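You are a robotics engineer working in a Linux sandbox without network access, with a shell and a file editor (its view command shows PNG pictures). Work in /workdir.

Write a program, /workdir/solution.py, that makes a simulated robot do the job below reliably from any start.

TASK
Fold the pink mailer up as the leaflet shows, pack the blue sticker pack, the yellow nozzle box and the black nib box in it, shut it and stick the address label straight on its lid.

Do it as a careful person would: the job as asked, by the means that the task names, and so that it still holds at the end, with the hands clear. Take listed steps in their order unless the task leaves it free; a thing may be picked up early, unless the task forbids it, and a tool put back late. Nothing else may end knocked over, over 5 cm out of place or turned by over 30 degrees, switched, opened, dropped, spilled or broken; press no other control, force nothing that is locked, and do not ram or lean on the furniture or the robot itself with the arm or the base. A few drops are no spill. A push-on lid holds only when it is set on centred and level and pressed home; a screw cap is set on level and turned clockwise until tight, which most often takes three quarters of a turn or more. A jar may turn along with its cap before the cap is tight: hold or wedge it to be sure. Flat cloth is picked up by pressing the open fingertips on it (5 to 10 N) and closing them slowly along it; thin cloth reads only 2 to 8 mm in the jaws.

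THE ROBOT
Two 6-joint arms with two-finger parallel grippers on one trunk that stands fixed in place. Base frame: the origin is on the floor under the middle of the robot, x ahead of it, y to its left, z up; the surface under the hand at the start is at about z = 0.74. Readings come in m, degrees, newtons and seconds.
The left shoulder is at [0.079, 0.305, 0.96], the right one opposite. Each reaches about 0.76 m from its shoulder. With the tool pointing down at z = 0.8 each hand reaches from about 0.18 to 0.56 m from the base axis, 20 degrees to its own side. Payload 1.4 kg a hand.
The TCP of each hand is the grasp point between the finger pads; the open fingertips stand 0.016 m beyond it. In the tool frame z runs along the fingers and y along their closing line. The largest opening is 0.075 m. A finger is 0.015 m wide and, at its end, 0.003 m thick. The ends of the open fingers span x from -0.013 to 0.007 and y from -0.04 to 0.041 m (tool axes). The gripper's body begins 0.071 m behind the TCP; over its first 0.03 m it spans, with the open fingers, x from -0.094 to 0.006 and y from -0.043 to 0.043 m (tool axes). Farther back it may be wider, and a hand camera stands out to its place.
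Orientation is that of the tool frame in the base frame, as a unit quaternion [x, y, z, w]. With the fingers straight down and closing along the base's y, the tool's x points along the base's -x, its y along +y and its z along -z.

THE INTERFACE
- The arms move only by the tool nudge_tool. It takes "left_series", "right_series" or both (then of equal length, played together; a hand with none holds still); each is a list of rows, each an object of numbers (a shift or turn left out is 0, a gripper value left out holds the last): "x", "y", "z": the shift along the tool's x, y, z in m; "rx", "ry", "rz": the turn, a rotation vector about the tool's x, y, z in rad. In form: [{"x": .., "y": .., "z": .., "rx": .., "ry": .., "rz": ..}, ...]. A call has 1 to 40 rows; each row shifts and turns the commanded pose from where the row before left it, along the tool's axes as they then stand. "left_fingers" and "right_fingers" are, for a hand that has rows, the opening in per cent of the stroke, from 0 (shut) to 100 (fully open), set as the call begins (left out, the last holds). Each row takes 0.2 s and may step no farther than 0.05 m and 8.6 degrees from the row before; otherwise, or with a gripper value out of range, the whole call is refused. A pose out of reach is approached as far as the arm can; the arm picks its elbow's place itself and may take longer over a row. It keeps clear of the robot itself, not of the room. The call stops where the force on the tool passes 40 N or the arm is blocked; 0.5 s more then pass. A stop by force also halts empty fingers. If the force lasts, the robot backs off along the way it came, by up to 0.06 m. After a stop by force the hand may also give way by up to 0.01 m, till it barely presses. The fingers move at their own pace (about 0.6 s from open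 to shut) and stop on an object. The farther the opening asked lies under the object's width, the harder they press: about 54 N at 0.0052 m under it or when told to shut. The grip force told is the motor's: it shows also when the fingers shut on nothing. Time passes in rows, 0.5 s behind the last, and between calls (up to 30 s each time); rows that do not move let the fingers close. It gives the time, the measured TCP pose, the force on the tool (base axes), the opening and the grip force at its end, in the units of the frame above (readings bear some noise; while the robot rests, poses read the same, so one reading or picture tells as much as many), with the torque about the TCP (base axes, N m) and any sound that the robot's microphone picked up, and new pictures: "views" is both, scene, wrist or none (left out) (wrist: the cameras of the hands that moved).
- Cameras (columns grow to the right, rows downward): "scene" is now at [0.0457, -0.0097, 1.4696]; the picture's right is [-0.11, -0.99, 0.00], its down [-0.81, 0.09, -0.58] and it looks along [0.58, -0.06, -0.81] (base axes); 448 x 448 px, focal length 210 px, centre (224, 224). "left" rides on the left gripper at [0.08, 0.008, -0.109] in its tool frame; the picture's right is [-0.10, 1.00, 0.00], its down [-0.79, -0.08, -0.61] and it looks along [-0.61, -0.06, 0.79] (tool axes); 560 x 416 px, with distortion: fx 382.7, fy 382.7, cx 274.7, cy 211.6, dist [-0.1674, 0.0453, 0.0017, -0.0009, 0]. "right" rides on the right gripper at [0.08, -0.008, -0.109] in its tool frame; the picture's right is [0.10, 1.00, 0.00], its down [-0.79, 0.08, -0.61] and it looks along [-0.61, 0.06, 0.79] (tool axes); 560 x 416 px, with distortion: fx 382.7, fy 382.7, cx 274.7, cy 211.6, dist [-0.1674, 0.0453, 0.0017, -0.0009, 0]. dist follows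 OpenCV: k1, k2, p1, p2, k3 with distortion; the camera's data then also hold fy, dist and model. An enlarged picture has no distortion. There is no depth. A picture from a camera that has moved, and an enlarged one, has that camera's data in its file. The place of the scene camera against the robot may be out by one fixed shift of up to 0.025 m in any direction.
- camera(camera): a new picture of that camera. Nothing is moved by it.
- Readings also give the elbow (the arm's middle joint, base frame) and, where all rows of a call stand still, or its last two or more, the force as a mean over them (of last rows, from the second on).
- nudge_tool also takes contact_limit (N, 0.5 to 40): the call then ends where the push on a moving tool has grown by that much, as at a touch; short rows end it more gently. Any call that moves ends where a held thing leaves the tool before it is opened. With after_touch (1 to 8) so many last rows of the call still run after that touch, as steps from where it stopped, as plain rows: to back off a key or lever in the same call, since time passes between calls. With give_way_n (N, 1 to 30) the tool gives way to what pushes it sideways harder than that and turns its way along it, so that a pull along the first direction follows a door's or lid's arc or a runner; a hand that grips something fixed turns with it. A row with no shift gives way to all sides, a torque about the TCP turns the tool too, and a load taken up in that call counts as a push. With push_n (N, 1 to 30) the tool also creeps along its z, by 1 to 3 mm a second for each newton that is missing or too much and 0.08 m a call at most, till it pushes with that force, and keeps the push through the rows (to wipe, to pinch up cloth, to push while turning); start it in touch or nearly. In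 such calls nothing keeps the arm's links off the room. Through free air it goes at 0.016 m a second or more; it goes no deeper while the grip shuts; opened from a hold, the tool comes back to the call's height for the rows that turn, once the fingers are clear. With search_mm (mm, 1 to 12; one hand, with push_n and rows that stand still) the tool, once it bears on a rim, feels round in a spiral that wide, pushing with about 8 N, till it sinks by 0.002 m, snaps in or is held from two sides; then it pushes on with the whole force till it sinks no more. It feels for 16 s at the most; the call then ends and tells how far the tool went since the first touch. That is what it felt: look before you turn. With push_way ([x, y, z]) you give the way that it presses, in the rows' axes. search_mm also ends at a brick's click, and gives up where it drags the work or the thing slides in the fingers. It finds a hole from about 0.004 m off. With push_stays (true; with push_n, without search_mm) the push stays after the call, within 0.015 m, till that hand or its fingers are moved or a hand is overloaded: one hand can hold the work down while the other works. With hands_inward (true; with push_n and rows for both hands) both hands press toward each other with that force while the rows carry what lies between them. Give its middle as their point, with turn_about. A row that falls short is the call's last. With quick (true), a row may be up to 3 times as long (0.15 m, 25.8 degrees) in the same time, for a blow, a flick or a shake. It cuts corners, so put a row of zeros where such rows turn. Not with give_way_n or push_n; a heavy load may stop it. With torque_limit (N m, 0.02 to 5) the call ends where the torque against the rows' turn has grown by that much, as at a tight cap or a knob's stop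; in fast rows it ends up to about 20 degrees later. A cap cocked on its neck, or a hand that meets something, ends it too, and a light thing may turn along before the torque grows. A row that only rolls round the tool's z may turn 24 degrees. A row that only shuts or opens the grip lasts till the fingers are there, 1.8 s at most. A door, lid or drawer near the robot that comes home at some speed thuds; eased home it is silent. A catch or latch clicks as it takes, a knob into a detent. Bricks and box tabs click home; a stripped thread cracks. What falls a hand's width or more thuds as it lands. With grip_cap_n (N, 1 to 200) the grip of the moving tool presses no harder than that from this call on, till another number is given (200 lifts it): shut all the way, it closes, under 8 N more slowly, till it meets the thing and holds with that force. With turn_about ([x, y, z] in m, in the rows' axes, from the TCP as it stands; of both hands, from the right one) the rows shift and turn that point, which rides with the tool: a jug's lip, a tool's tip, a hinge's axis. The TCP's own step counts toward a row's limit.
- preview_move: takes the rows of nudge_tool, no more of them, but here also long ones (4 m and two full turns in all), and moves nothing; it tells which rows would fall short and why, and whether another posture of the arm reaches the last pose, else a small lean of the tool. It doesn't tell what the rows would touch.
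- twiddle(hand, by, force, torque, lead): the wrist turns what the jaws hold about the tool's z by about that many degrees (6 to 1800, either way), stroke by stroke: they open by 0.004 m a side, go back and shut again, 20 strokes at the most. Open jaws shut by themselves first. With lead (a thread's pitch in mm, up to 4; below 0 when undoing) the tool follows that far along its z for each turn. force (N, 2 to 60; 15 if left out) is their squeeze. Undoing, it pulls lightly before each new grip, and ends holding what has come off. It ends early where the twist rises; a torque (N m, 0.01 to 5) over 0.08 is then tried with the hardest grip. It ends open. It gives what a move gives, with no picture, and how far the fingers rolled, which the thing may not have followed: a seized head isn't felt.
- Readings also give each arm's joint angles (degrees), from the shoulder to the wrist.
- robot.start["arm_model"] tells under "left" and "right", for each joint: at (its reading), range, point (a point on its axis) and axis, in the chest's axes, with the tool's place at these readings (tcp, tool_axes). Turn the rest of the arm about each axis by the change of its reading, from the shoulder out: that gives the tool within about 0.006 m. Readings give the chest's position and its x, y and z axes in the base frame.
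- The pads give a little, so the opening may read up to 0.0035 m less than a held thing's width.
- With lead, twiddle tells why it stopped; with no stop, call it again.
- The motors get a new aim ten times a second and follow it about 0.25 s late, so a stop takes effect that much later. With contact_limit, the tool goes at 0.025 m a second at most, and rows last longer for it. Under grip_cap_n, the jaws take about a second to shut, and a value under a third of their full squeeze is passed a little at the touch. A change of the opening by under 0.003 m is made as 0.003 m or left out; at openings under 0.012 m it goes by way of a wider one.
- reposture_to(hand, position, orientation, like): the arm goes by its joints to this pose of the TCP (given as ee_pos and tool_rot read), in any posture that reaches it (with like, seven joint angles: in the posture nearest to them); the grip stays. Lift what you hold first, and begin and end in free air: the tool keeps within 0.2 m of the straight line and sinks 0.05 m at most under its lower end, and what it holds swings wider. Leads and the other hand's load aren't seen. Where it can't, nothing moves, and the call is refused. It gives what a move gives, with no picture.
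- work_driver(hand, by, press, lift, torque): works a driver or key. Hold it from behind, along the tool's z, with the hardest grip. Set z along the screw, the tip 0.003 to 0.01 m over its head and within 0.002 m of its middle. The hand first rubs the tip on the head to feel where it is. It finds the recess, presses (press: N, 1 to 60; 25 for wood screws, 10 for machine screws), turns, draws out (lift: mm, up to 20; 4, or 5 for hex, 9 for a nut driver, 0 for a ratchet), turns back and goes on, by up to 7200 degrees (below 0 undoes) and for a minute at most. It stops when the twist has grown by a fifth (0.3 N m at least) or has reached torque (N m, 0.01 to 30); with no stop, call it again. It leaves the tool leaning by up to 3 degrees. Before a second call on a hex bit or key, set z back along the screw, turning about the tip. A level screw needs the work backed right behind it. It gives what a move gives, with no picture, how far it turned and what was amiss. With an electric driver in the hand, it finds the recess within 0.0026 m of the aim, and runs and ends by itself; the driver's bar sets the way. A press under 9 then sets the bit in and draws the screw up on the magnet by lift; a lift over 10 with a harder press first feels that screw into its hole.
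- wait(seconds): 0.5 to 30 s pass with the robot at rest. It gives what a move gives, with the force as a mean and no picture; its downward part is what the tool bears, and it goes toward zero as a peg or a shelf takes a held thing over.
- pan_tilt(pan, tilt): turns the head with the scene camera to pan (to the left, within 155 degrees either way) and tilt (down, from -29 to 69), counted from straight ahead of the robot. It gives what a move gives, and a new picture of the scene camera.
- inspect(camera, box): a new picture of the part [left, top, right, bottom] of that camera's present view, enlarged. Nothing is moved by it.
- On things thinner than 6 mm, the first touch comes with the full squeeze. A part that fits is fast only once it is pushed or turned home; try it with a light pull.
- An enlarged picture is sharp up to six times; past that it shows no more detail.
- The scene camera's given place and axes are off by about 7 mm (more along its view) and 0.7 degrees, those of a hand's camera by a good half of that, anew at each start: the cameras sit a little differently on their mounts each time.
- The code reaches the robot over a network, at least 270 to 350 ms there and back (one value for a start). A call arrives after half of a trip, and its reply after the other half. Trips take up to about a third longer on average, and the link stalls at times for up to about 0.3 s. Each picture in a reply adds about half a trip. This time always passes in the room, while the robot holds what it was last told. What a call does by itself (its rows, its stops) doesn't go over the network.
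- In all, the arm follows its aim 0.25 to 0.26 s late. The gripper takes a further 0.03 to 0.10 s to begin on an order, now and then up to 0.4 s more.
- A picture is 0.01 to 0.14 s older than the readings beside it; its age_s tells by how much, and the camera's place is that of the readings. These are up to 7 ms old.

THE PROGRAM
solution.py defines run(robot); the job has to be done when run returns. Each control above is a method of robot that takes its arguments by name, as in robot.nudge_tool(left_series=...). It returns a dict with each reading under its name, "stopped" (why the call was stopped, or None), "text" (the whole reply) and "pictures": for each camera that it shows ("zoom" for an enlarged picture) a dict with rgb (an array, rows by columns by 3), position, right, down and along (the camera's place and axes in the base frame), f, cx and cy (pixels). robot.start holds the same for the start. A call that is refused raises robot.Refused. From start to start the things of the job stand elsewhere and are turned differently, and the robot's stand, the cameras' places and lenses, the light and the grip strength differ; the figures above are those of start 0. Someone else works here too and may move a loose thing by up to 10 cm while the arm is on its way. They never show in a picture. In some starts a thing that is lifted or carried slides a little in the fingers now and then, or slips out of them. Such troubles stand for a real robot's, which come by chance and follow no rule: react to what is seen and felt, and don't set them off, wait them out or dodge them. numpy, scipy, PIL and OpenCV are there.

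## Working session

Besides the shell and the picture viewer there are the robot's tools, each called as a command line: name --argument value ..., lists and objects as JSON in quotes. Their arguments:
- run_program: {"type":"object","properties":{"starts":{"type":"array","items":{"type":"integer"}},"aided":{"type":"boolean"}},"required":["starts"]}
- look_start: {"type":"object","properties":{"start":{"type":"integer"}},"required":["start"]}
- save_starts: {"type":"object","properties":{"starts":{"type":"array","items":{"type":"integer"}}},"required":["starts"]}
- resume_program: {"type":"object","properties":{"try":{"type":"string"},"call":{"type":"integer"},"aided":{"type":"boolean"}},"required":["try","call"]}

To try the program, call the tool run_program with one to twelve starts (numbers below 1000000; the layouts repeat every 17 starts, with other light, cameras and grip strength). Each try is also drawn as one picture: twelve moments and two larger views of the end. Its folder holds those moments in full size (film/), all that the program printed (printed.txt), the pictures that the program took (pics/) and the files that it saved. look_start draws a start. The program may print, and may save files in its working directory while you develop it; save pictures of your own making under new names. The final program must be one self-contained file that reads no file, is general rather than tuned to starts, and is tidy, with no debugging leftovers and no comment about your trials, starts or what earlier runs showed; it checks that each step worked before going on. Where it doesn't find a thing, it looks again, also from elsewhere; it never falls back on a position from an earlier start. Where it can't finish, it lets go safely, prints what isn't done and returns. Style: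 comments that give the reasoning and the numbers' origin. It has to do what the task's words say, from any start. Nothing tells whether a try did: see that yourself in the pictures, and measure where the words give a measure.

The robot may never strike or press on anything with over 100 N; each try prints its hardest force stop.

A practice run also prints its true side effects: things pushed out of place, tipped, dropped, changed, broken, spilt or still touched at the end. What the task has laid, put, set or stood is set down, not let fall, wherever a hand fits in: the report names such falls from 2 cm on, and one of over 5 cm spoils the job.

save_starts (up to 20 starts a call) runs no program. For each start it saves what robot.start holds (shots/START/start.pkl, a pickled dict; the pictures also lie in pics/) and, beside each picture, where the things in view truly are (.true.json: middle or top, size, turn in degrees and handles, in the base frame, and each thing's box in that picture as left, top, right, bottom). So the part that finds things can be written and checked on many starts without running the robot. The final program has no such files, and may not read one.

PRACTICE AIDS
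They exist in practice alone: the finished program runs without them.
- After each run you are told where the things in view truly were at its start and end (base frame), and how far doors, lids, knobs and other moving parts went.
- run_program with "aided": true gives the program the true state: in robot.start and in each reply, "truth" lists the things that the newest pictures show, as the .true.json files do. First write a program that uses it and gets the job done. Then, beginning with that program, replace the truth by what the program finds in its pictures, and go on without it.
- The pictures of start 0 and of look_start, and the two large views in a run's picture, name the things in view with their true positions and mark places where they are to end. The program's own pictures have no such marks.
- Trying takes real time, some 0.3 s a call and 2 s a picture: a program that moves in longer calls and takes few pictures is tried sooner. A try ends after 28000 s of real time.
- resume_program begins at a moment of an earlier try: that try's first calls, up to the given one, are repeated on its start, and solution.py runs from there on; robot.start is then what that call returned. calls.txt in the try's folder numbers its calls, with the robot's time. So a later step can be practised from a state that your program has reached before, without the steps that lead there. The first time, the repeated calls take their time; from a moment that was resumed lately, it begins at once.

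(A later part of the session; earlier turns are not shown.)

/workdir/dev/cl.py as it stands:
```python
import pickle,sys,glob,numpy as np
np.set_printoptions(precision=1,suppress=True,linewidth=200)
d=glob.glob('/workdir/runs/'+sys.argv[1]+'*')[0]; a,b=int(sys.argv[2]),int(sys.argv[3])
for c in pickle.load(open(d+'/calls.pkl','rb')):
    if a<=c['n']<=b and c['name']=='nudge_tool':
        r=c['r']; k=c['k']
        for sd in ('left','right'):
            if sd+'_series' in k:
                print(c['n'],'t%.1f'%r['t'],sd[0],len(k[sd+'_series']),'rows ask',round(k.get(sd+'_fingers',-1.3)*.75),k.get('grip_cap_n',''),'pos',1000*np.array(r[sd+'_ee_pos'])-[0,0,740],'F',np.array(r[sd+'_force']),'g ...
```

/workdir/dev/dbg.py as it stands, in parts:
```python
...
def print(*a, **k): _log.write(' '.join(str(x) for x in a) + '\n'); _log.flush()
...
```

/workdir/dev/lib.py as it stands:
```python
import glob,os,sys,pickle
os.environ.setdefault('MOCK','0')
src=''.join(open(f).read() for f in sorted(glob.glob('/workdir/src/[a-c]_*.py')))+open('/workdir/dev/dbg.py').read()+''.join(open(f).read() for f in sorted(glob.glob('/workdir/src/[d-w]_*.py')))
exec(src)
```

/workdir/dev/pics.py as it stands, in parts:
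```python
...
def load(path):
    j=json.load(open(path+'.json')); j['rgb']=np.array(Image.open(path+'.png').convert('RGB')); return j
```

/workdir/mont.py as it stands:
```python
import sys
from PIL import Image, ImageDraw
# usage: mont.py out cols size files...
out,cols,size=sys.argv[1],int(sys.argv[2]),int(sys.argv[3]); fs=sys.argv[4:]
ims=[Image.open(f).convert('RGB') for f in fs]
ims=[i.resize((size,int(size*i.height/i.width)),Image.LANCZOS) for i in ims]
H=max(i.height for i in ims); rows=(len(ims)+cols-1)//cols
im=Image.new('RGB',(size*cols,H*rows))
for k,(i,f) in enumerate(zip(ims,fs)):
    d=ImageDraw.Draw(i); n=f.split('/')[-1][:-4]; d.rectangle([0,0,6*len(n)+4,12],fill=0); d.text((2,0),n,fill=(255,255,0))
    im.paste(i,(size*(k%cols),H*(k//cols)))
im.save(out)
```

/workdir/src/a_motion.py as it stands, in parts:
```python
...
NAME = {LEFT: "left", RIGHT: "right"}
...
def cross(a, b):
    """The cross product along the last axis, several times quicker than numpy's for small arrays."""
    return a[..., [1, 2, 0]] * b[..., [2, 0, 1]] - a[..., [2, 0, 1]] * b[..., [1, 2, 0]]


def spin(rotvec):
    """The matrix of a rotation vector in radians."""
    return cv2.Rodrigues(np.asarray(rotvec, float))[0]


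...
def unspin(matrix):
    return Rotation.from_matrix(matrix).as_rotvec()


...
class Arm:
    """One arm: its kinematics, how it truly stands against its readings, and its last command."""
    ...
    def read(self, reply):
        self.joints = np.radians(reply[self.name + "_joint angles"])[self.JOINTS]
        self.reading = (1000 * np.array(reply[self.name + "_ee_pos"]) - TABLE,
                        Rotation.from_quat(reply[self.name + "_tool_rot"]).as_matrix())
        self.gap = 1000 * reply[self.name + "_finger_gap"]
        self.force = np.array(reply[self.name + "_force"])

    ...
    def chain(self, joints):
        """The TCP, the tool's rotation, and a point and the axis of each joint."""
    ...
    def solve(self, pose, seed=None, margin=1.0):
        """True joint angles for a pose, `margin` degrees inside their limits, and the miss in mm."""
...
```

run_program --starts '[257,253]' --aided false

```text
start 257: the program ran to its end; ended at 793 s after 338 calls; force stops 2, the hardest at 41 N; side effects: none; picture: runs/074_start257/film.png
truly, at the start (base frame, m): pink mailer middle [0.381, -0.048, 0.741], turned -55.0 degrees; blue sticker pack middle [0.437, -0.473, 0.756], turned 1.0 degrees; pink mailer inside top [0.384, -0.046, 0.743], turned -55.0 degrees; yellow nozzle box middle [0.436, -0.388, 0.756], turned 1.0 degrees; black nib box middle [0.438, -0.558, 0.756], turned 1.0 degrees; address label middle [0.311, 0.296, 0.815], turned -73.0 degrees; pink mailer left front ear middle [0.227, 0.0, 0.741], turned to -0.0 degrees (shut 90.0, open 0.0); pink mailer left outer wall middle [0.301, 0.065, 0.741], turned to 0.0 degrees (shut 90.0, open 0.0); pink mailer front wall middle [0.3, -0.106, 0.741], turned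 to 0.0 degrees (shut 90.0, open 0.0); pink mailer left wall top middle [0.279, 0.097, 0.741], turned to 0.0 degrees (shut 90.0, open 0.0); pink mailer left inner wall middle [0.257, 0.128, 0.741], turned to 0.0 degrees (shut 90.0, open 0.0); pink mailer left back ear middle [0.387, 0.113, 0.741], turned to 0.0 degrees (shut 90.0, open 0.0); pink mailer back wall middle [0.462, 0.009, 0.741], turned to -0.0 degrees (shut 90.0, open 0.0); pink mailer right front ear middle [0.375, -0.21, 0.741], turned to -0.0 degrees (shut 90.0, open 0.0); order goods board middle [0.437, -0.473, 0.744], turned 1.0 degrees; pink mailer right outer wall middle [0.461, -0.162, 0.741], turned to 0.0 degrees (shut 90.0, open 0.0)
truly, at the end (base frame, m): address label middle [0.408, -0.03, 0.812], turned -89.0 degrees; order goods board middle [0.437, -0.473, 0.744], turned 1.0 degrees; label feeder middle [0.348, 0.307, 0.777], turned -73.0 degrees
truly, parts that move: pink mailer left front ear turns from 90 (shut) to 0 (open) degrees: -0 at the start, -6.5 to 172 on the way, 89.6 at the end; pink mailer left outer wall turns from 90 (shut) to 0 (open) degrees: 0 at the start, 0 to 90.9 on the way, 89.6 at the end; pink mailer front wall turns from 90 (shut) to 0 (open) degrees: 0 at the start, 0 to 138.2 on the way, 89.3 at the end; pink mailer left wall top turns from 90 (shut) to 0 (open) degrees: 0 at the start, 0 to 93.2 on the way, 91.6 at the end; pink mailer left inner wall turns from 90 (shut) to 0 (open) degrees: 0 at the start, -0.1 to 113.1 on the way, 87.7 at the end; pink mailer left back ear turns from 90 (shut) to 0 (open) degrees: 0 at the start, 0 to 172 on the way, 89.6 at the end; pink mailer back wall turns from 90 (shut) to 0 (open) degrees: -0 at the start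, -0.1 to 91.1 on the way, 91.1 at the end; pink mailer right front ear turns from 90 (shut) to 0 (open) degrees: -0 at the start, -6.5 to 172 on the way, 89.6 at the end

start 253: the program ran to its end; ended at 772 s after 318 calls; force stops 1, the hardest at 40 N; side effects: none; picture: runs/074_start253/film.png
truly, at the start (base frame, m): pink mailer middle [0.388, -0.054, 0.741], turned -129.0 degrees; blue sticker pack middle [0.455, -0.504, 0.756], turned -50.0 degrees; pink mailer inside top [0.391, -0.057, 0.743], turned -129.0 degrees; yellow nozzle box middle [0.52, -0.449, 0.756], turned -50.0 degrees; black nib box middle [0.39, -0.559, 0.756], turned -50.0 degrees; address label middle [0.374, 0.286, 0.815], turned -66.0 degrees; pink mailer front wall middle [0.311, 0.009, 0.741], turned to 0.0 degrees (shut 90.0, open 0.0); pink mailer right front ear middle [0.23, -0.091, 0.741], turned to -0.0 degrees (shut 90.0, open 0.0); pink mailer right outer wall middle [0.299, -0.161, 0.741], turned to 0.0 degrees (shut 90.0, open 0.0); pink mailer left front ear middle [0.394, 0.108, 0.741], turned to -0.0 degrees (shut 90.0, open 0.0); pink mailer right wall top middle [0.275, -0.191, 0.741], turned to 0.0 degrees (shut 90.0, open 0.0); pink mailer left outer wall middle [0.476, 0.053, 0.741], turned to 0.0 degrees (shut 90.0, open 0.0); pink mailer right inner wall middle [0.25, -0.221, 0.741], turned to 0.0 degrees (shut 90.0, open 0.0); pink mailer back wall middle [0.465, -0.117, 0.741], turned to -0.0 degrees (shut 90.0, open 0.0); pink mailer right back ear middle [0.382, -0.216, 0.741], turned to 0.0 degrees (shut 90.0, open 0.0); pink mailer left wall top middle [0.501, 0.083, 0.741], turned to 0.0 degrees (shut 90.0, open 0.0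)
truly, at the end (base frame, m): address label middle [0.414, -0.017, 0.812], turned -93.0 degrees; order goods board middle [0.455, -0.504, 0.744], turned -50.0 degrees; label feeder middle [0.409, 0.301, 0.777], turned -66.0 degrees
truly, parts that move: pink mailer front wall turns from 90 (shut) to 0 (open) degrees: 0 at the start, 0 to 138.7 on the way, 89.3 at the end; pink mailer right front ear turns from 90 (shut) to 0 (open) degrees: -0 at the start, -7.5 to 172 on the way, 89.6 at the end; pink mailer right outer wall turns from 90 (shut) to 0 (open) degrees: 0 at the start, 0 to 90.5 on the way, 89.6 at the end; pink mailer left front ear turns from 90 (shut) to 0 (open) degrees: -0 at the start, -7.5 to 172 on the way, 89.6 at the end; pink mailer right wall top turns from 90 (shut) to 0 (open) degrees: 0 at the start, 0 to 98.8 on the way, 92.3 at the end; pink mailer left outer wall turns from 90 (shut) to 0 (open) degrees: 0 at the start, -0.1 to 90.4 on the way, 89.6 at the end; pink mailer right inner wall turns from 90 (shut) to 0 (open) degrees: 0 at the start, -0.1 to 110 on the way, 87.1 at the end; pink mailer back wall turns from 90 (shut) to 0 (open) degrees: -0 at the start, -0.2 to 91.1 on the way, 91 at the end
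```

```bash
cd /workdir; cat > dev/u.sh <<'E'
for d in runs/$1_*; do echo "#### $d"; grep -E "station|seen|!!|FAILED|Error|addr|blue|yell|blac|missed|drawn|squeezed|takenover|\(\(-51,80" $d/log.txt | grep -v "s0.00" | sed 's/(array.*\])) //; s/ moved//; s/share //' | cut -c1-100 | tr -s ' ' | paste -sd'|' | fold -w 4000; done
E
bash dev/u.sh 074; python3 mont.py /tmp/m.png 3 420 $(ls runs/073_start249/v_*look.png | tail -4 | sed -n '1p;4p') $(ls runs/074_start257/v_*look.png | tail -4 | sed -n '1p;4p') $(ls runs/074_start253/v_*look.png | tail -4 | sed -n '1p;4p')
```

```text
#### runs/074_start253
 [14] addr [371. 288.] 25 s0.72 | [16] blue [ 460. -500.] 131 s0.96 | [18] yell [ 526. -444.] 131 s0.95 | [20] blac [ 395. -554.] 131 s0.90 |station [370. -82. 0.] 0| seen [366. -79.] y0.6 [-3. -4.] 0.89| seen [362. -80.] y0.7 [ 1. -4.] 0.89 front:10| seen [362. -80.] y0.7 [0. 0.] 0.75 front:81| seen [363. -82.] y0.4 [1. 2.] 0.83 front earL:95| seen [367. -82.] y0.2 [-0. 4.] 0.80 front earR:97| seen [367. -82.] y0.2 [0. 0.] 0.77 back earL:99| seen [367. -82.] y0.2 [0. 0.] 0.73 back earR:92| seen [368. -83.] y0.2 [1. 0.] 0.65 outerL:36 innerL:26| seen [368. -83.] y0.2 [-0. -0.] 0.61 outerR:36 innerR:25|[157]squeezed l(-104,25,33.7)F(-5,-1,9)g9 r(102,25,41.9)F(1,1,8)g2 | !! 159 left short: row 1 (row 1: the arm can't take that pose from this posture; short by 0.0 m an| !! 163 stopped in row 2 (left hand): the force on the tool passed its limit at 40 N |[166]squeezed l(-100,26,27.4)F(-6,-4,6)g9 r(105,26,40.9)F(2,-2,15)g2 | !! 169 heard: click, click|[182]squeezed r(105,29,32.8)F(10,-4,12)g20 l(-98,-40,78.2)F(-1,-5,26)g9 |[183]squeezed r(109,29,33.1)F(4,-0,2)g8 l(-98,-40,78.2)F(-0,-4,26)g9 | !! 186 heard: click, click| seen [418. 5.] y-0.7 [-5. 8.] 0.70| [197] blue [ 460. -500.]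 131 s0.96 | [200] blue [ 458. -502.] 131 s0.96 | seen [418. 5.] y-0.7 [0. 0.] 0.69| [210] blue [422. 56.] -1 s0.68 | [212] yell [ 526. -446.] 131 s0.95 | [215] yell [ 524. -448.] 131 s0.86 | seen [418. 5.] y-0.7 [-0. 0.] 0.69| [225] yell [418. 0.] -1 s0.73 | [225] blac [412. 64.] -1 s0.23 | [227] blac [ 395. -554.] 131 s0.90 | [230] blac [ 392. -556.] 131 s0.88 | seen [418. 6.] y-0.7 [-0. 0.] 0.68| [240] blac [418. -51.] -1 s0.68 | seen [420. 7.] y-0.8 [-2. 2.] 0.73 wingR:97| seen [422. 8.] y-0.9 [-1. 3.] 0.66 wingL:98| seen [422. 7.] y-1.2 [ 1. -0.] 0.70 tuck:52|[284]((-51,80,13,5),([2.,-3.4,-0.8])) r(-3,-50,80.8)F(3,-6,5)g62 l(-1,65,53.3)F(1,6,-1)g0 |[285]takenover r(-1,6,98.3)F(0,-1,4)g75 l(-1,70,52.4)F(2,5,-1)g0 | seen [413. 4.] y-2.9 [ 4. -6.] 0.76 lid:94 tuck:83| [292] addr [371. 288.] 25 s0.72 | [293] addr [370. 293.] 25 s0.67 | [304] addr [383. 313.] 34 s0.14 | seen [412. 3.] y-2.6 [ 0. -1.] 0.76 lid:94| [318] addr [414. -13.] -3 s0.67 
#### runs/074_start257
 [14] addr [316. 292.] 17 s0.81 | [16] blue [ 432. -474.] 0 s0.98 | [18] yell [ 432. -390.] 0 s0.96 | [20] blac [ 430. -556.] 1 s0.74 |station [370. -70. 0.] 0| !! 25 right short: row 1 (row 1: the arm would meet the robot's body; short by 0.004 m and 0.0 deg| seen [367. -73.] y-3.9 [ 3. -3.] 0.90| seen [370. -70.] y-1.0 [0. 0.] 0.87| seen [367. -71.] y-0.9 [ 1. -3.] 0.84 front:11| !! 53 stopped in row 3 (right hand): the force on the tool passed its limit at 40 N | seen [367. -71.] y-0.9 [0. 0.] 0.86 front:81| seen [371. -71.] y-1.3 [1. 4.] 0.83 front earL:95| seen [376. -71.] y-1.1 [-1. 5.] 0.84 front earR:96| seen [377. -70.] y-1.2 [-0. 0.] 0.81 back earL:98| seen [377. -70.] y-1.2 [0. 0.] 0.82 back earR:91| seen [377. -70.] y-1.2 [-0. 0.] 0.80 outerL:45 innerL:14| seen [377. -70.] y-1.1 [0. 1.] 0.76 outerR:43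 innerR:15|[174]squeezed l(-106,29,35.0)F(-7,-2,8)g9 r(101,26,41.0)F(0,-2,10)g2 | !! 178 heard: click, click|[190]squeezed r(104,30,35.3)F(8,-3,8)g10 l(-101,-38,78.5)F(-1,-1,10)g9 | !! 192 right short: row 1 (row 1: the arm can't take that pose from this posture; short by 0.0 m a| !! 194 stopped in row 9 (right hand): the force on the tool passed its limit at 41 N | !! 198 stopped in row 5 (right hand): the held thing left the tool; the commanded pose is now the |[201]squeezed r(104,24,26.8)F(4,-0,5)g9 l(-100,-37,78.0)F(-2,3,12)g9 | !! 204 heard: click, click| seen [417. -9.] y1.5 [9. 7.] 0.69| [217] blue [ 432. -474.] 0 s0.98 | [220] blue [ 430. -480.] 0 s0.95 | seen [417. -9.] y1.5 [-0. 0.] 0.70| [230] blue [419. 42.] 1 s0.80 | [232] yell [ 445. -396.] 19 s0.96 | [235] yell [ 443. -402.] 19 s0.95 | seen [417. -9.] y1.5 [-0. 0.] 0.69| [245] yell [423. -16.] 2 s0.94 | [245] blac [393. 44.] 86 s0.27 | [247] blac [ 431. -556.] 2 s0.76 | [250] blac [ 429. -564.] 1 s0.67 | seen [417. -9.] y1.5 [-0. 0.] 0.68| [260] blac [419. -68.] 1 s0.70 | seen [419. -8.] y1.7 [-1. 2.] 0.68 wingR:94| seen [421. -9.] y1.9 [1. 1.] 0.75 wingL:94| seen [421. -11.] y2.7 [2. 0.] 0.70 tuck:49|[304]((-51,80,13,5),([1.9,-5.3,-1.8])) r(-1,-49,81.8)F(3,-7,6)g62 l(1,65,54.3)F(0,3,1)g0 |[305]takenover r(-0,6,98.5)F(1,-1,4)g75 l(1,71,54.7)F(-0,-2,-0)g0 | seen [411. -15.] y-0.3 [ 4. -7.] 0.83 lid:94 tuck:84| [312] addr [316. 292.] 17 s0.81 | [313] addr [314. 294.] 17 s0.75 | [324] addr [328. 314.] 8 s0.13 | seen [411. -15.] y-0.1 [-0. -0.] 0.82 lid:94| [338] addr [407. -34.] -0 s0.75 
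```

View /tmp/m.png

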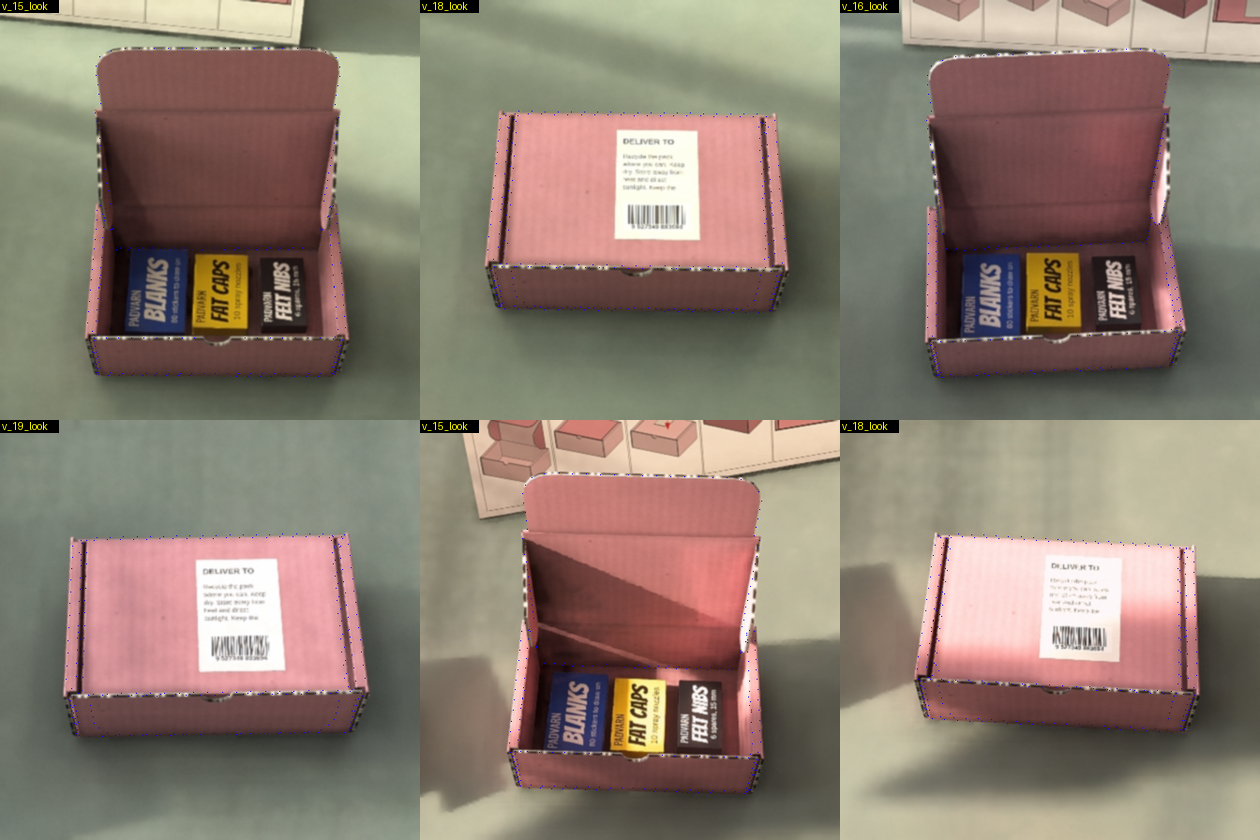

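```bash
cd /workdir; python3 dev/cl.py 074_start253 156 171 | cut -c1-190; python3 dev/cl.py 074_start257 189 206 | cut -c1-190; python3 - <<'E'
import pickle,glob,numpy as np
for d,n in (('074_start253',159),('074_start257',192),('074_start257',25)):
    c=[c for c in pickle.load(open('runs/'+d+'/calls.pkl','rb')) if c['n']==n][0]
    print(c['k'] if n>30 else '');print([l for l in c['r']['text'].split('\n') if not l.startswith(('left_','right_','chest','head','t:'))])
p,s=pickle.load(open('runs/074_start253/keep.pkl','rb')); print(s['arm_model']['left']['range'])
E
```

```text
156 t404.0 l 3 rows ask 26 20 pos [379.5  -3.6  51.1] F [-3.4  2.7  7.5] gap 25.1 G 2.7 q [ 52.  32. 118.  -4. 123.  46.] 
157 t406.3 l 7 rows ask 0 200 pos [380.5  -0.6  48.7] F [-0.6  4.7  8.7] gap 9.1 G 56.3 q [ 52.  34. 116.  -0. 125.  46.] 
158 t407.6 l 2 rows ask -1  pos [381.2  -2.2  50.4] F [-5.   9.1 10.4] gap 9.1 G 57.7 q [ 52.  34. 114.   2. 126.  46.] 
159 t410.1 l 2 rows ask 13  pos [381.4  -4.1  51.6] F [-1.8  3.1  1.3] gap 13.7 G 1.4 q [ 52.  34. 114.   2. 125.  47.] 
160 t411.3 l 2 rows ask 13  pos [383.    0.3  45.4] F [-0.6 -3.9  4.2] gap 11.4 G 1.4 q [ 52.  34. 117.  -4. 126.  44.] 
161 t414.6 l 10 rows ask -1  pos [379.1   5.   32.9] F [-7.4 -1.6 33.3] gap 13.3 G 0.2 q [ 52.  35. 119.  -6. 126.  44.] 
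162 t416.3 l 4 rows ask -1  pos [379.2   5.1  32.9] F [-7.9 -0.4 33.7] gap 13.7 G 0.7 q [ 52.  35. 119.  -6. 126.  44.] 
163 t417.4 l 9 rows ask -1  pos [387.7  -2.9  44.6] F [-2.7  2.3 13.6] gap 13.7 G 0.8 q [ 52.  34. 118.  -9. 126.  44.] stopped in row 2 (left hand): the force on the tool passed i
164 t418.8 r 3 rows ask -1  pos [ 383.2 -193.2   50.6] F [-5.8 -4.9 19.3] gap 2.3 G 58.2 q [ 24.  15. 144. -16. 107.  17.] 
165 t420.1 l 2 rows ask 18  pos [385.2  -4.9  43.3] F [ 2.4 -4.   6.4] gap 18.2 G 0.1 q [ 51.  33. 120. -10. 122.  45.] 
166 t422.1 l 6 rows ask 0 200 pos [381.6  -4.1  42.6] F [-3.8  6.   5.9] gap 9.1 G 57.8 q [ 52.  35. 115.  -1. 125.  46.] 
167 t423.4 l 2 rows ask -1  pos [381.8  -3.   42.8] F [-6.3  8.   9.7] gap 9.1 G 58.1 q [ 52.  35. 115.  -0. 125.  46.] 
168 t424.6 l 2 rows ask 13  pos [379.2  -0.5  40.5] F [0.  0.  5.4] gap 13.7 G 0.7 q [ 52.  35. 114.   1. 125.  44.] 
169 t427.5 l 10 rows ask -1  pos [375.5   4.8  29.7] F [-4.8 -3.7 30.2] gap 13.3 G 0.1 q [ 53.  36. 116.  -1. 125.  44.] 
170 t429.1 l 4 rows ask -1  pos [375.7   2.6  30.5] F [-2.9 -5.9 27.4] gap 12.5 G 0.1 q [ 51.  34. 121.  -9. 121.  45.] 
171 t431.0 l 5 rows ask 5 20 pos [380.    0.1  36.9] F [-7.2  1.7 25. ] gap 8.7 G 29.3 q [ 51.  34. 120.  -9. 122.  44.] 
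189 t458.4 r 3 rows ask 26 20 pos [ 391.4 -156.4   47.9] F [-3.6 -1.5  2.9] gap 25.7 G 1.5 q [ 30.  19. 145. -26. 110.  25.] 
190 t460.6 r 7 rows ask 0 200 pos [ 395.7 -159.5   49.2] F [-3.5 -7.7  7.7] gap 9.5 G 52.9 q [ 31.  20. 144. -24. 115.  24.] 
191 t461.9 r 2 rows ask -1  pos [ 395.8 -158.6   49. ] F [ -3.7 -10.1  12.5] gap 9.5 G 53.0 q [ 31.  20. 143. -24. 115.  24.] 
192 t464.2 r 2 rows ask 13  pos [ 397.3 -157.    50.7] F [-1.1 -2.   0.7] gap 13.0 G 1.8 q [ 31.  20. 143. -24. 115.  25.] 
193 t465.4 r 2 rows ask 13  pos [ 395.8 -160.9   46.4] F [1.1 2.2 5. ] gap 13.0 G 1.9 q [ 31.  21. 146. -31. 114.  22.] 
194 t468.1 r 10 rows ask -1  pos [ 400.  -158.5   44.2] F [-3.  -1.4 14.5] gap 13.0 G 1.6 q [ 31.  22. 147. -36. 114.  22.] stopped in row 9 (right hand): the force on the tool passed 
195 t469.3 l 2 rows ask -1  pos [398.7  39.3  28.1] F [ 3.6  1.9 14.3] gap 9.0 G 27.7 q [ 45.  34. 122. -10. 118.  36.] 
196 t472.7 r 13 rows ask -1  pos [ 392.1 -162.9   32. ] F [-3.3  0.5 28.1] gap 14.0 G 6.7 q [ 31.  24. 144. -28. 115.  23.] 
197 t474.3 r 4 rows ask -1  pos [ 391.6 -162.8   31.8] F [ 1.4  1.7 29. ] gap 13.8 G 5.9 q [ 31.  24. 144. -28. 115.  23.] 
198 t476.3 r 9 rows ask -1  pos [ 403.3 -158.    42.7] F [-2.   0.2  9.9] gap 12.7 G 0.5 q [ 30.  22. 145. -33. 113.  24.] stopped in row 5 (right hand): the held thing left the tool;
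199 t477.5 l 2 rows ask -1  pos [400.3  39.3  28.6] F [ 3.7  0.1 11.8] gap 9.0 G 27.7 q [ 45.  34. 122. -11. 119.  36.] 
200 t478.7 r 2 rows ask 18  pos [ 391.3 -160.4   39.4] F [2.3 2.3 3.1] gap 17.5 G 0.1 q [ 29.  21. 146. -28. 109.  24.] 
201 t480.7 r 6 rows ask 0 200 pos [ 389.6 -159.5   41.1] F [-0.4 -4.4  5.1] gap 9.0 G 52.7 q [ 31.  21. 143. -23. 113.  24.] 
202 t482.0 r 2 rows ask -1  pos [ 389.9 -159.1   40.5] F [-0.9 -7.8 11.2] gap 9.2 G 53.2 q [ 31.  21. 142. -22. 114.  25.] 
203 t483.2 r 2 rows ask 13  pos [ 384.7 -163.4   37.1] F [-2.1 -1.6  4. ] gap 13.0 G 10.7 q [ 32.  21. 143. -21. 115.  23.] 
204 t486.0 r 10 rows ask -1  pos [ 380.7 -167.2   27.2] F [-5.1  1.4 33. ] gap 12.3 G 8.1 q [ 31.  23. 144. -24. 115.  23.] 
205 t487.6 r 4 rows ask -1  pos [ 380.8 -165.    28.2] F [-4.9  5.9 29.5] gap 13.0 G 0.1 q [ 29.  22. 147. -28. 109.  25.] 
206 t489.4 r 5 rows ask 5 20 pos [ 385.9 -164.4   32.2] F [-4.9  1.5 28.5] gap 9.0 G 20.9 q [ 29.  22. 146. -29. 109.  24.] 
{'left_series': [{'x': -5.1654375149597075e-18, 'y': -9.350539738051113e-18, 'z': -5.641358821424307e-18, 'rx': 9.831510094177877e-18, 'ry': 6.921373826147374e-18, 'rz': -1.3776601134148036e-17}, {'x': 0.0, 'y': 0.0, 'z': 0.0, 'rx': 0.0, 'ry': 0.0, 'rz': 0.0}], 'left_fingers': 17.333333333333332}
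["left hand out of reach, approached as far as the arm can: row 1 (row 1: the arm can't take that pose from this posture; short by 0.0 m and 5.0 degrees)", "left joints allow a turn about the tool's z of: [170.0, -70.0]"]
{'right_series': [{'x': 0.0, 'y': 0.0, 'z': 0.0, 'rx': -1.517718338304498e-17, 'ry': -1.2290381152027797e-17, 'rz': 5.184915093122696e-18}, {'x': 0.0, 'y': 0.0, 'z': 0.0, 'rx': 0.0, 'ry': 0.0, 'rz': 0.0}], 'right_fingers': 17.333333333333332}
["right hand out of reach, approached as far as the arm can: row 1 (row 1: the arm can't take that pose from this posture; short by 0.0 m and 5.0 degrees)", "right joints allow a turn about the tool's z of: [90.0, -150.0]", 'stops so far: 1, the hardest at 40 N']

["right hand out of reach, approached as far as the arm can: row 1 (row 1: the arm would meet the robot's body; short by 0.004 m and 0.0 degrees)", "left joints allow a turn about the tool's z of: [150.0, -90.0]", "right joints allow a turn about the tool's z of: [110.0, 0.0]"]
[[-148.0, 173.0], [-88.0, 118.0], [0.0, 0.0], [2.0, 175.0], [-88.0, 88.0], [2.0, 178.0], [-118.0, 118.0]]
```

```bash
cd /workdir; sed -n '/^\[156\]/,/^\[19[0-9]\]rolled/p' runs/074_start253/log.txt | cut -c1-130; sed -n '/^\[173\]/,/rolled/p' runs/074_start257/log.txt | cut -c1-130; grep -h -E "twisted|palm|harder" runs/073_start249/log.txt runs/071_start218/log.txt | cut -c1-60
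```

```text
[156]0 l(-105,25,35.0)F(-3,-3,8)g25 r(101,25,42.0)F(0,1,10)g2 
[157]squeezed l(-104,25,33.7)F(-5,-1,9)g9 r(102,25,41.9)F(1,1,8)g2 
  !! 159 left short: row 1 (row 1: the arm can't take that pose from this posture; short by 0.0 m and 5.0 degrees)
[160]twisted l(-103,28,30.5)F(4,-1,4)g11 r(103,25,42.1)F(1,0,9)g2 
[161]palm l(-98,-42,73.8)F(2,-7,33)g13 r(103,25,41.9)F(-0,1,7)g2 
[162]harder l(-98,-42,73.7)F(0,-8,34)g14 r(103,25,41.9)F(1,1,7)g2 
  !! 163 stopped in row 2 (left hand): the force on the tool passed its limit at 40 N 
[163]letoff l(-93,33,29.3)F(-2,-3,14)g14 r(105,29,44.1)F(1,-0,1)g2 
[166]squeezed l(-100,26,27.4)F(-6,-4,6)g9 r(105,26,40.9)F(2,-2,15)g2 
[168]twisted l(-102,24,25.8)F(0,0,5)g14 r(104,26,40.6)F(2,-2,14)g2 
  !! 169 heard: click, click
[169]palm l(-96,-44,73.1)F(4,-5,30)g13 r(104,27,40.4)F(1,-3,14)g2 
[170]home l(-99,-44,72.6)F(6,-3,27)g12 r(104,27,40.4)F(2,-3,14)g2 
[173]letgo l(-97,-41,78.3)F(-2,-8,25)g9 r(99,27,40.9)F(2,-3,1)g40 
[176]ready r(226,22,66.4)F(0,-1,3)g44 l(-97,-41,78.3)F(-1,-6,26)g9 
[177]up r(102,22,107.9)F(2,3,-2)g44 l(-97,-40,78.3)F(-0,-7,26)g9 
[178]75 r(74,22,80.2)F(2,0,7)g44 l(-97,-40,78.2)F(-1,-6,26)g9 
[179]120 r(84,23,53.6)F(0,4,0)g44 l(-97,-40,78.3)F(-1,-6,25)g9 
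[180]14 r(109,24,40.1)F(3,4,-0)g30 l(-97,-40,78.4)F(-0,-5,25)g9 
[181]0 r(109,26,31.8)F(2,-1,4)g26 l(-97,-40,78.4)F(-0,-6,25)g9 
[182]squeezed r(105,29,32.8)F(10,-4,12)g20 l(-98,-40,78.2)F(-1,-5,26)g9 
[183]squeezed r(109,29,33.1)F(4,-0,2)g8 l(-98,-40,78.2)F(-0,-4,26)g9 
[185]twisted r(109,29,32.5)F(3,-0,3)g13 l(-98,-40,78.2)F(-1,-5,26)g9 
  !! 186 heard: click, click
[186]palm r(98,-39,76.5)F(1,-1,17)g13 l(-98,-40,77.9)F(1,-5,26)g9 
[187]home r(101,-39,76.4)F(-3,-0,18)g12 l(-98,-40,77.9)F(1,-3,25)g9 
[191]rolled l(-103,21,109.2)F(2,3,-3)g36 r(102,30,121.2)F(2,0,-5)g36 
[173]0 l(-105,28,35.9)F(-3,-2,4)g26 r(100,26,40.9)F(-0,-0,9)g2 
[174]squeezed l(-106,29,35.0)F(-7,-2,8)g9 r(101,26,41.0)F(0,-2,10)g2 
[176]twisted l(-105,29,34.0)F(-0,-0,2)g13 r(101,26,41.1)F(-0,-1,10)g2 
[177]palm l(-97,-40,77.7)F(1,-3,23)g13 r(101,27,41.0)F(-0,0,8)g2 
  !! 178 heard: click, click
[178]harder l(-99,-42,74.3)F(2,-2,25)g13 r(101,27,41.0)F(-0,-0,8)g2 
[179]letoff l(-101,-42,74.9)F(6,0,26)g12 r(101,26,41.0)F(1,-0,9)g2 
[180]home l(-101,-41,76.0)F(4,1,18)g13 r(101,26,41.0)F(0,-1,9)g2 
[183]letgo l(-100,-38,78.8)F(-1,-4,10)g9 r(100,29,43.3)F(1,-1,0)g40 
[184]ready r(228,20,68.4)F(0,-1,2)g44 l(-100,-38,78.9)F(-0,-3,9)g9 
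[185]up r(102,20,108.0)F(2,3,-1)g44 l(-100,-38,78.9)F(-1,-2,9)g9 
[186]75 r(72,18,80.2)F(-1,1,0)g44 l(-100,-38,78.8)F(-0,-2,9)g9 
[187]120 r(80,20,56.0)F(-2,0,-0)g44 l(-100,-38,78.8)F(-1,-3,9)g9 
[188]14 r(106,23,41.6)F(-0,3,-1)g31 l(-100,-38,78.9)F(-1,-2,10)g9 
[189]0 r(105,26,32.9)F(2,-4,3)g26 l(-100,-38,78.8)F(-0,-2,9)g9 
[190]squeezed r(104,30,35.3)F(8,-3,8)g10 l(-101,-38,78.5)F(-1,-1,10)g9 
  !! 192 right short: row 1 (row 1: the arm can't take that pose from this posture; short by 0.0 m and 5.0 degrees)
[193]twisted r(103,31,32.7)F(-2,1,5)g13 l(-102,-37,78.8)F(-1,-1,10)g9 
  !! 194 stopped in row 9 (right hand): the force on the tool passed its limit at 41 N 
[196]palm r(94,-39,74.8)F(-0,-3,28)g14 l(-102,-37,78.2)F(-1,4,12)g9 
[197]harder r(94,-40,74.6)F(-2,1,29)g14 l(-102,-37,78.2)F(-1,4,13)g9 
  !! 198 stopped in row 5 (right hand): the held thing left the tool; the commanded pose is now the measured one
[198]letoff r(94,39,28.4)F(-0,-2,10)g13 l(-105,33,24.4)F(-0,1,1)g9 
[201]squeezed r(104,24,26.8)F(4,-0,5)g9 l(-100,-37,78.0)F(-2,3,12)g9 
[203]twisted r(107,19,23.3)F(2,-2,4)g13 l(-100,-37,78.2)F(-1,2,12)g9 
  !! 204 heard: click, click
[204]palm r(98,-48,72.8)F(-1,-5,33)g12 l(-100,-38,78.0)F(1,4,12)g9 
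[205]home r(100,-48,73.3)F(-6,-5,30)g13 l(-100,-37,78.1)F(-0,3,14)g9 
[209]rolled l(-99,27,117.2)F(1,-0,-4)g36 r(103,12,102.9)F(-0,-1,-5)g36 
[159]twisted r(106,29,31.4)F(1,-1,2)g14 l(-100,29,42.4)F(-1,
[160]palm r(96,-38,78.0)F(1,-5,27)g12 l(-100,29,42.3)F(-0,0,
[161]harder r(97,-39,75.8)F(1,-4,25)g12 l(-100,29,42.3)F(-0,
[175]twisted l(-102,27,32.1)F(1,2,0)g12 r(100,-35,78.7)F(2,-
[176]palm l(-93,-38,77.8)F(2,-1,19)g14 r(100,-35,78.6)F(1,-0
[160]twisted l(-101,30,32.5)F(-1,-0,3)g13 r(101,26,41.8)F(1,
[161]palm l(-94,-40,77.6)F(3,-4,26)g13 r(101,26,41.7)F(-0,0,
[162]harder l(-94,-41,75.4)F(3,-2,25)g13 r(101,26,41.7)F(-0,
[176]twisted r(106,26,32.6)F(3,-2,3)g12 l(-97,-37,79.6)F(1,-
[177]palm r(96,-40,78.6)F(-1,-1,21)g13 l(-97,-37,79.6)F(0,1,
[178]harder r(97,-43,76.1)F(-2,0,24)g13 l(-97,-37,79.6)F(0,-
```

```bash
cd /workdir; cat > /tmp/t4.py <<'E'
exec(open('/workdir/dev/lib.py').read())
import builtins; print=builtins.print
def data(run,last=1e9):
    pics,start=pickle.load(open('/workdir/runs/%s/keep.pkl'%run,'rb')); calls=pickle.load(open('/workdir/runs/%s/calls.pkl'%run,'rb'))
    arms={s:Arm(start,s) for s in NAME}; out=[]
    for c in calls:
        if c['name']!='nudge_tool': continue
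        r=c['r']
        if r['stopped'] or 'out of reach' in r['text']: break
        for s,a in arms.items():
            for row in c['k'].get(a.name+'_series',[]):
                row=np.array(list(row.values())); p,R=a.command; a.command=p+R@(1000*row[:3]),R@spin(row[3:])
            a.read(r); pl,rot,pts,ax=a.chain(a.joints)
            J=np.r_[cross(ax,pl-pts).T,ax.T]
            d=np.r_[a.command[0]-a.reading[0],unspin(a.command[1]@a.reading[1].T)]
            W=np.r_[a.force,1000*np.array(r[a.name+'_wrist_torque'])]
            rows=c['k'].get(a.name+'_series',[]); still=len(rows)==0 or (len(rows)>1 and not np.abs(list(rows[-1].values())).max()>1e-9)
            out.append((c['n'],s,J,d,W,still))
    return out
if __name__=='__main__':
  for run in ('073_start249','071_start218','074_start253'):
    D=data(run); dq=np.array([np.linalg.solve(J,d) for n,s,J,d,W,st in D]); tau=np.array([-J.T@W for n,s,J,d,W,st in D]); side=np.array([x[1] for x in D])
    print(run,len(D))
    for s in NAME:
        m=side==s; K=[]
        for j in range(6):
            A=np.c_[tau[m,j],np.ones(m.sum())]; x=np.linalg.lstsq(A,dq[m,j],rcond=None)[0]; K.append((round(1/x[0]/1000),round(np.degrees(x[1]),2),round(np.degrees(np.std(A@x-dq[m,j])),2),round(np.degrees(np.std(dq[m,j])),2)))
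        print(s,[tuple(map(float,k)) for k in K])
    e0=np.array([d for n,s,J,d,W,st in D]); e1=np.array([d-J@(-J.T@W/Arm.STIFFNESS) for n,s,J,d,W,st in D]); big=np.array([np.linalg.norm(W[:3])>10 for n,s,J,d,W,st in D])
    for e in (e0,e1): print('  rms',np.sqrt((e[:,:3]**2).sum(1).mean()).round(1),np.degrees(np.sqrt((e[:,3:]**2).sum(1).mean())).round(1),'loaded',np.sqrt((e[big,:3]**2).sum(1).mean()).round(1),np.degrees(np.sqrt((e[big,3:]**2).sum(1).mean())).round(1), 'mean',e[:,:3].mean(0))
E
python3 /tmp/t4.py
```

```text
073_start249 524
-1 [(541.0, 0.0, 0.25, 0.26), (1129.0, 0.44, 0.3, 0.32), (277.0, -0.42, 0.51, 0.59), (29.0, 0.75, 1.52, 2.06), (17.0, -0.06, 0.59, 1.38), (18.0, -0.21, 0.47, 0.67)]
1 [(973.0, 0.08, 0.12, 0.13), (486.0, 0.01, 0.25, 0.41), (359.0, -0.09, 0.32, 0.42), (29.0, 1.05, 1.36, 1.83), (16.0, 0.04, 0.57, 1.91), (11.0, 0.12, 0.55, 0.88)]
  rms 13.6 3.1 loaded 26.8 6.1 mean [-2.7 -0.4 -3.6]
  rms 8.1 2.2 loaded 7.8 2.1 mean [-1.5 -0.  -0.5]
071_start218 586
-1 [(775.0, -0.12, 0.16, 0.16), (673.0, 0.24, 0.22, 0.31), (398.0, -0.25, 0.33, 0.41), (38.0, 0.8, 1.4, 1.74), (15.0, -0.01, 0.65, 1.88), (15.0, -0.18, 0.54, 0.77)]
1 [(888.0, 0.12, 0.19, 0.2), (418.0, -0.15, 0.31, 0.44), (563.0, 0.51, 0.47, 0.5), (32.0, 0.27, 1.54, 1.95), (16.0, -0.04, 0.53, 1.41), (20.0, 0.07, 0.43, 0.58)]
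  rms 13.1 3.0 loaded 25.5 5.7 mean [-3.4  1.  -3.9]
  rms 9.0 2.3 loaded 8.0 2.0 mean [-1.7  0.6 -1. ]
074_start253 276
-1 [(588.0, 0.13, 0.12, 0.14), (654.0, 0.12, 0.2, 0.35), (354.0, -0.28, 0.28, 0.44), (26.0, 1.11, 1.49, 2.22), (14.0, -0.2, 0.61, 2.19), (11.0, 0.01, 0.46, 1.02)]
1 [(542.0, -0.12, 0.13, 0.14), (578.0, 0.16, 0.19, 0.28), (324.0, -0.41, 0.24, 0.35), (25.0, 0.56, 1.19, 2.02), (15.0, -0.02, 0.52, 1.62), (14.0, -0.07, 0.32, 0.66)]
  rms 14.9 3.4 loaded 26.0 6.0 mean [-2.3  1.1 -3.6]
  rms 7.7 1.9 loaded 5.8 1.6 mean [-0.3 -0.5  0.7]
```

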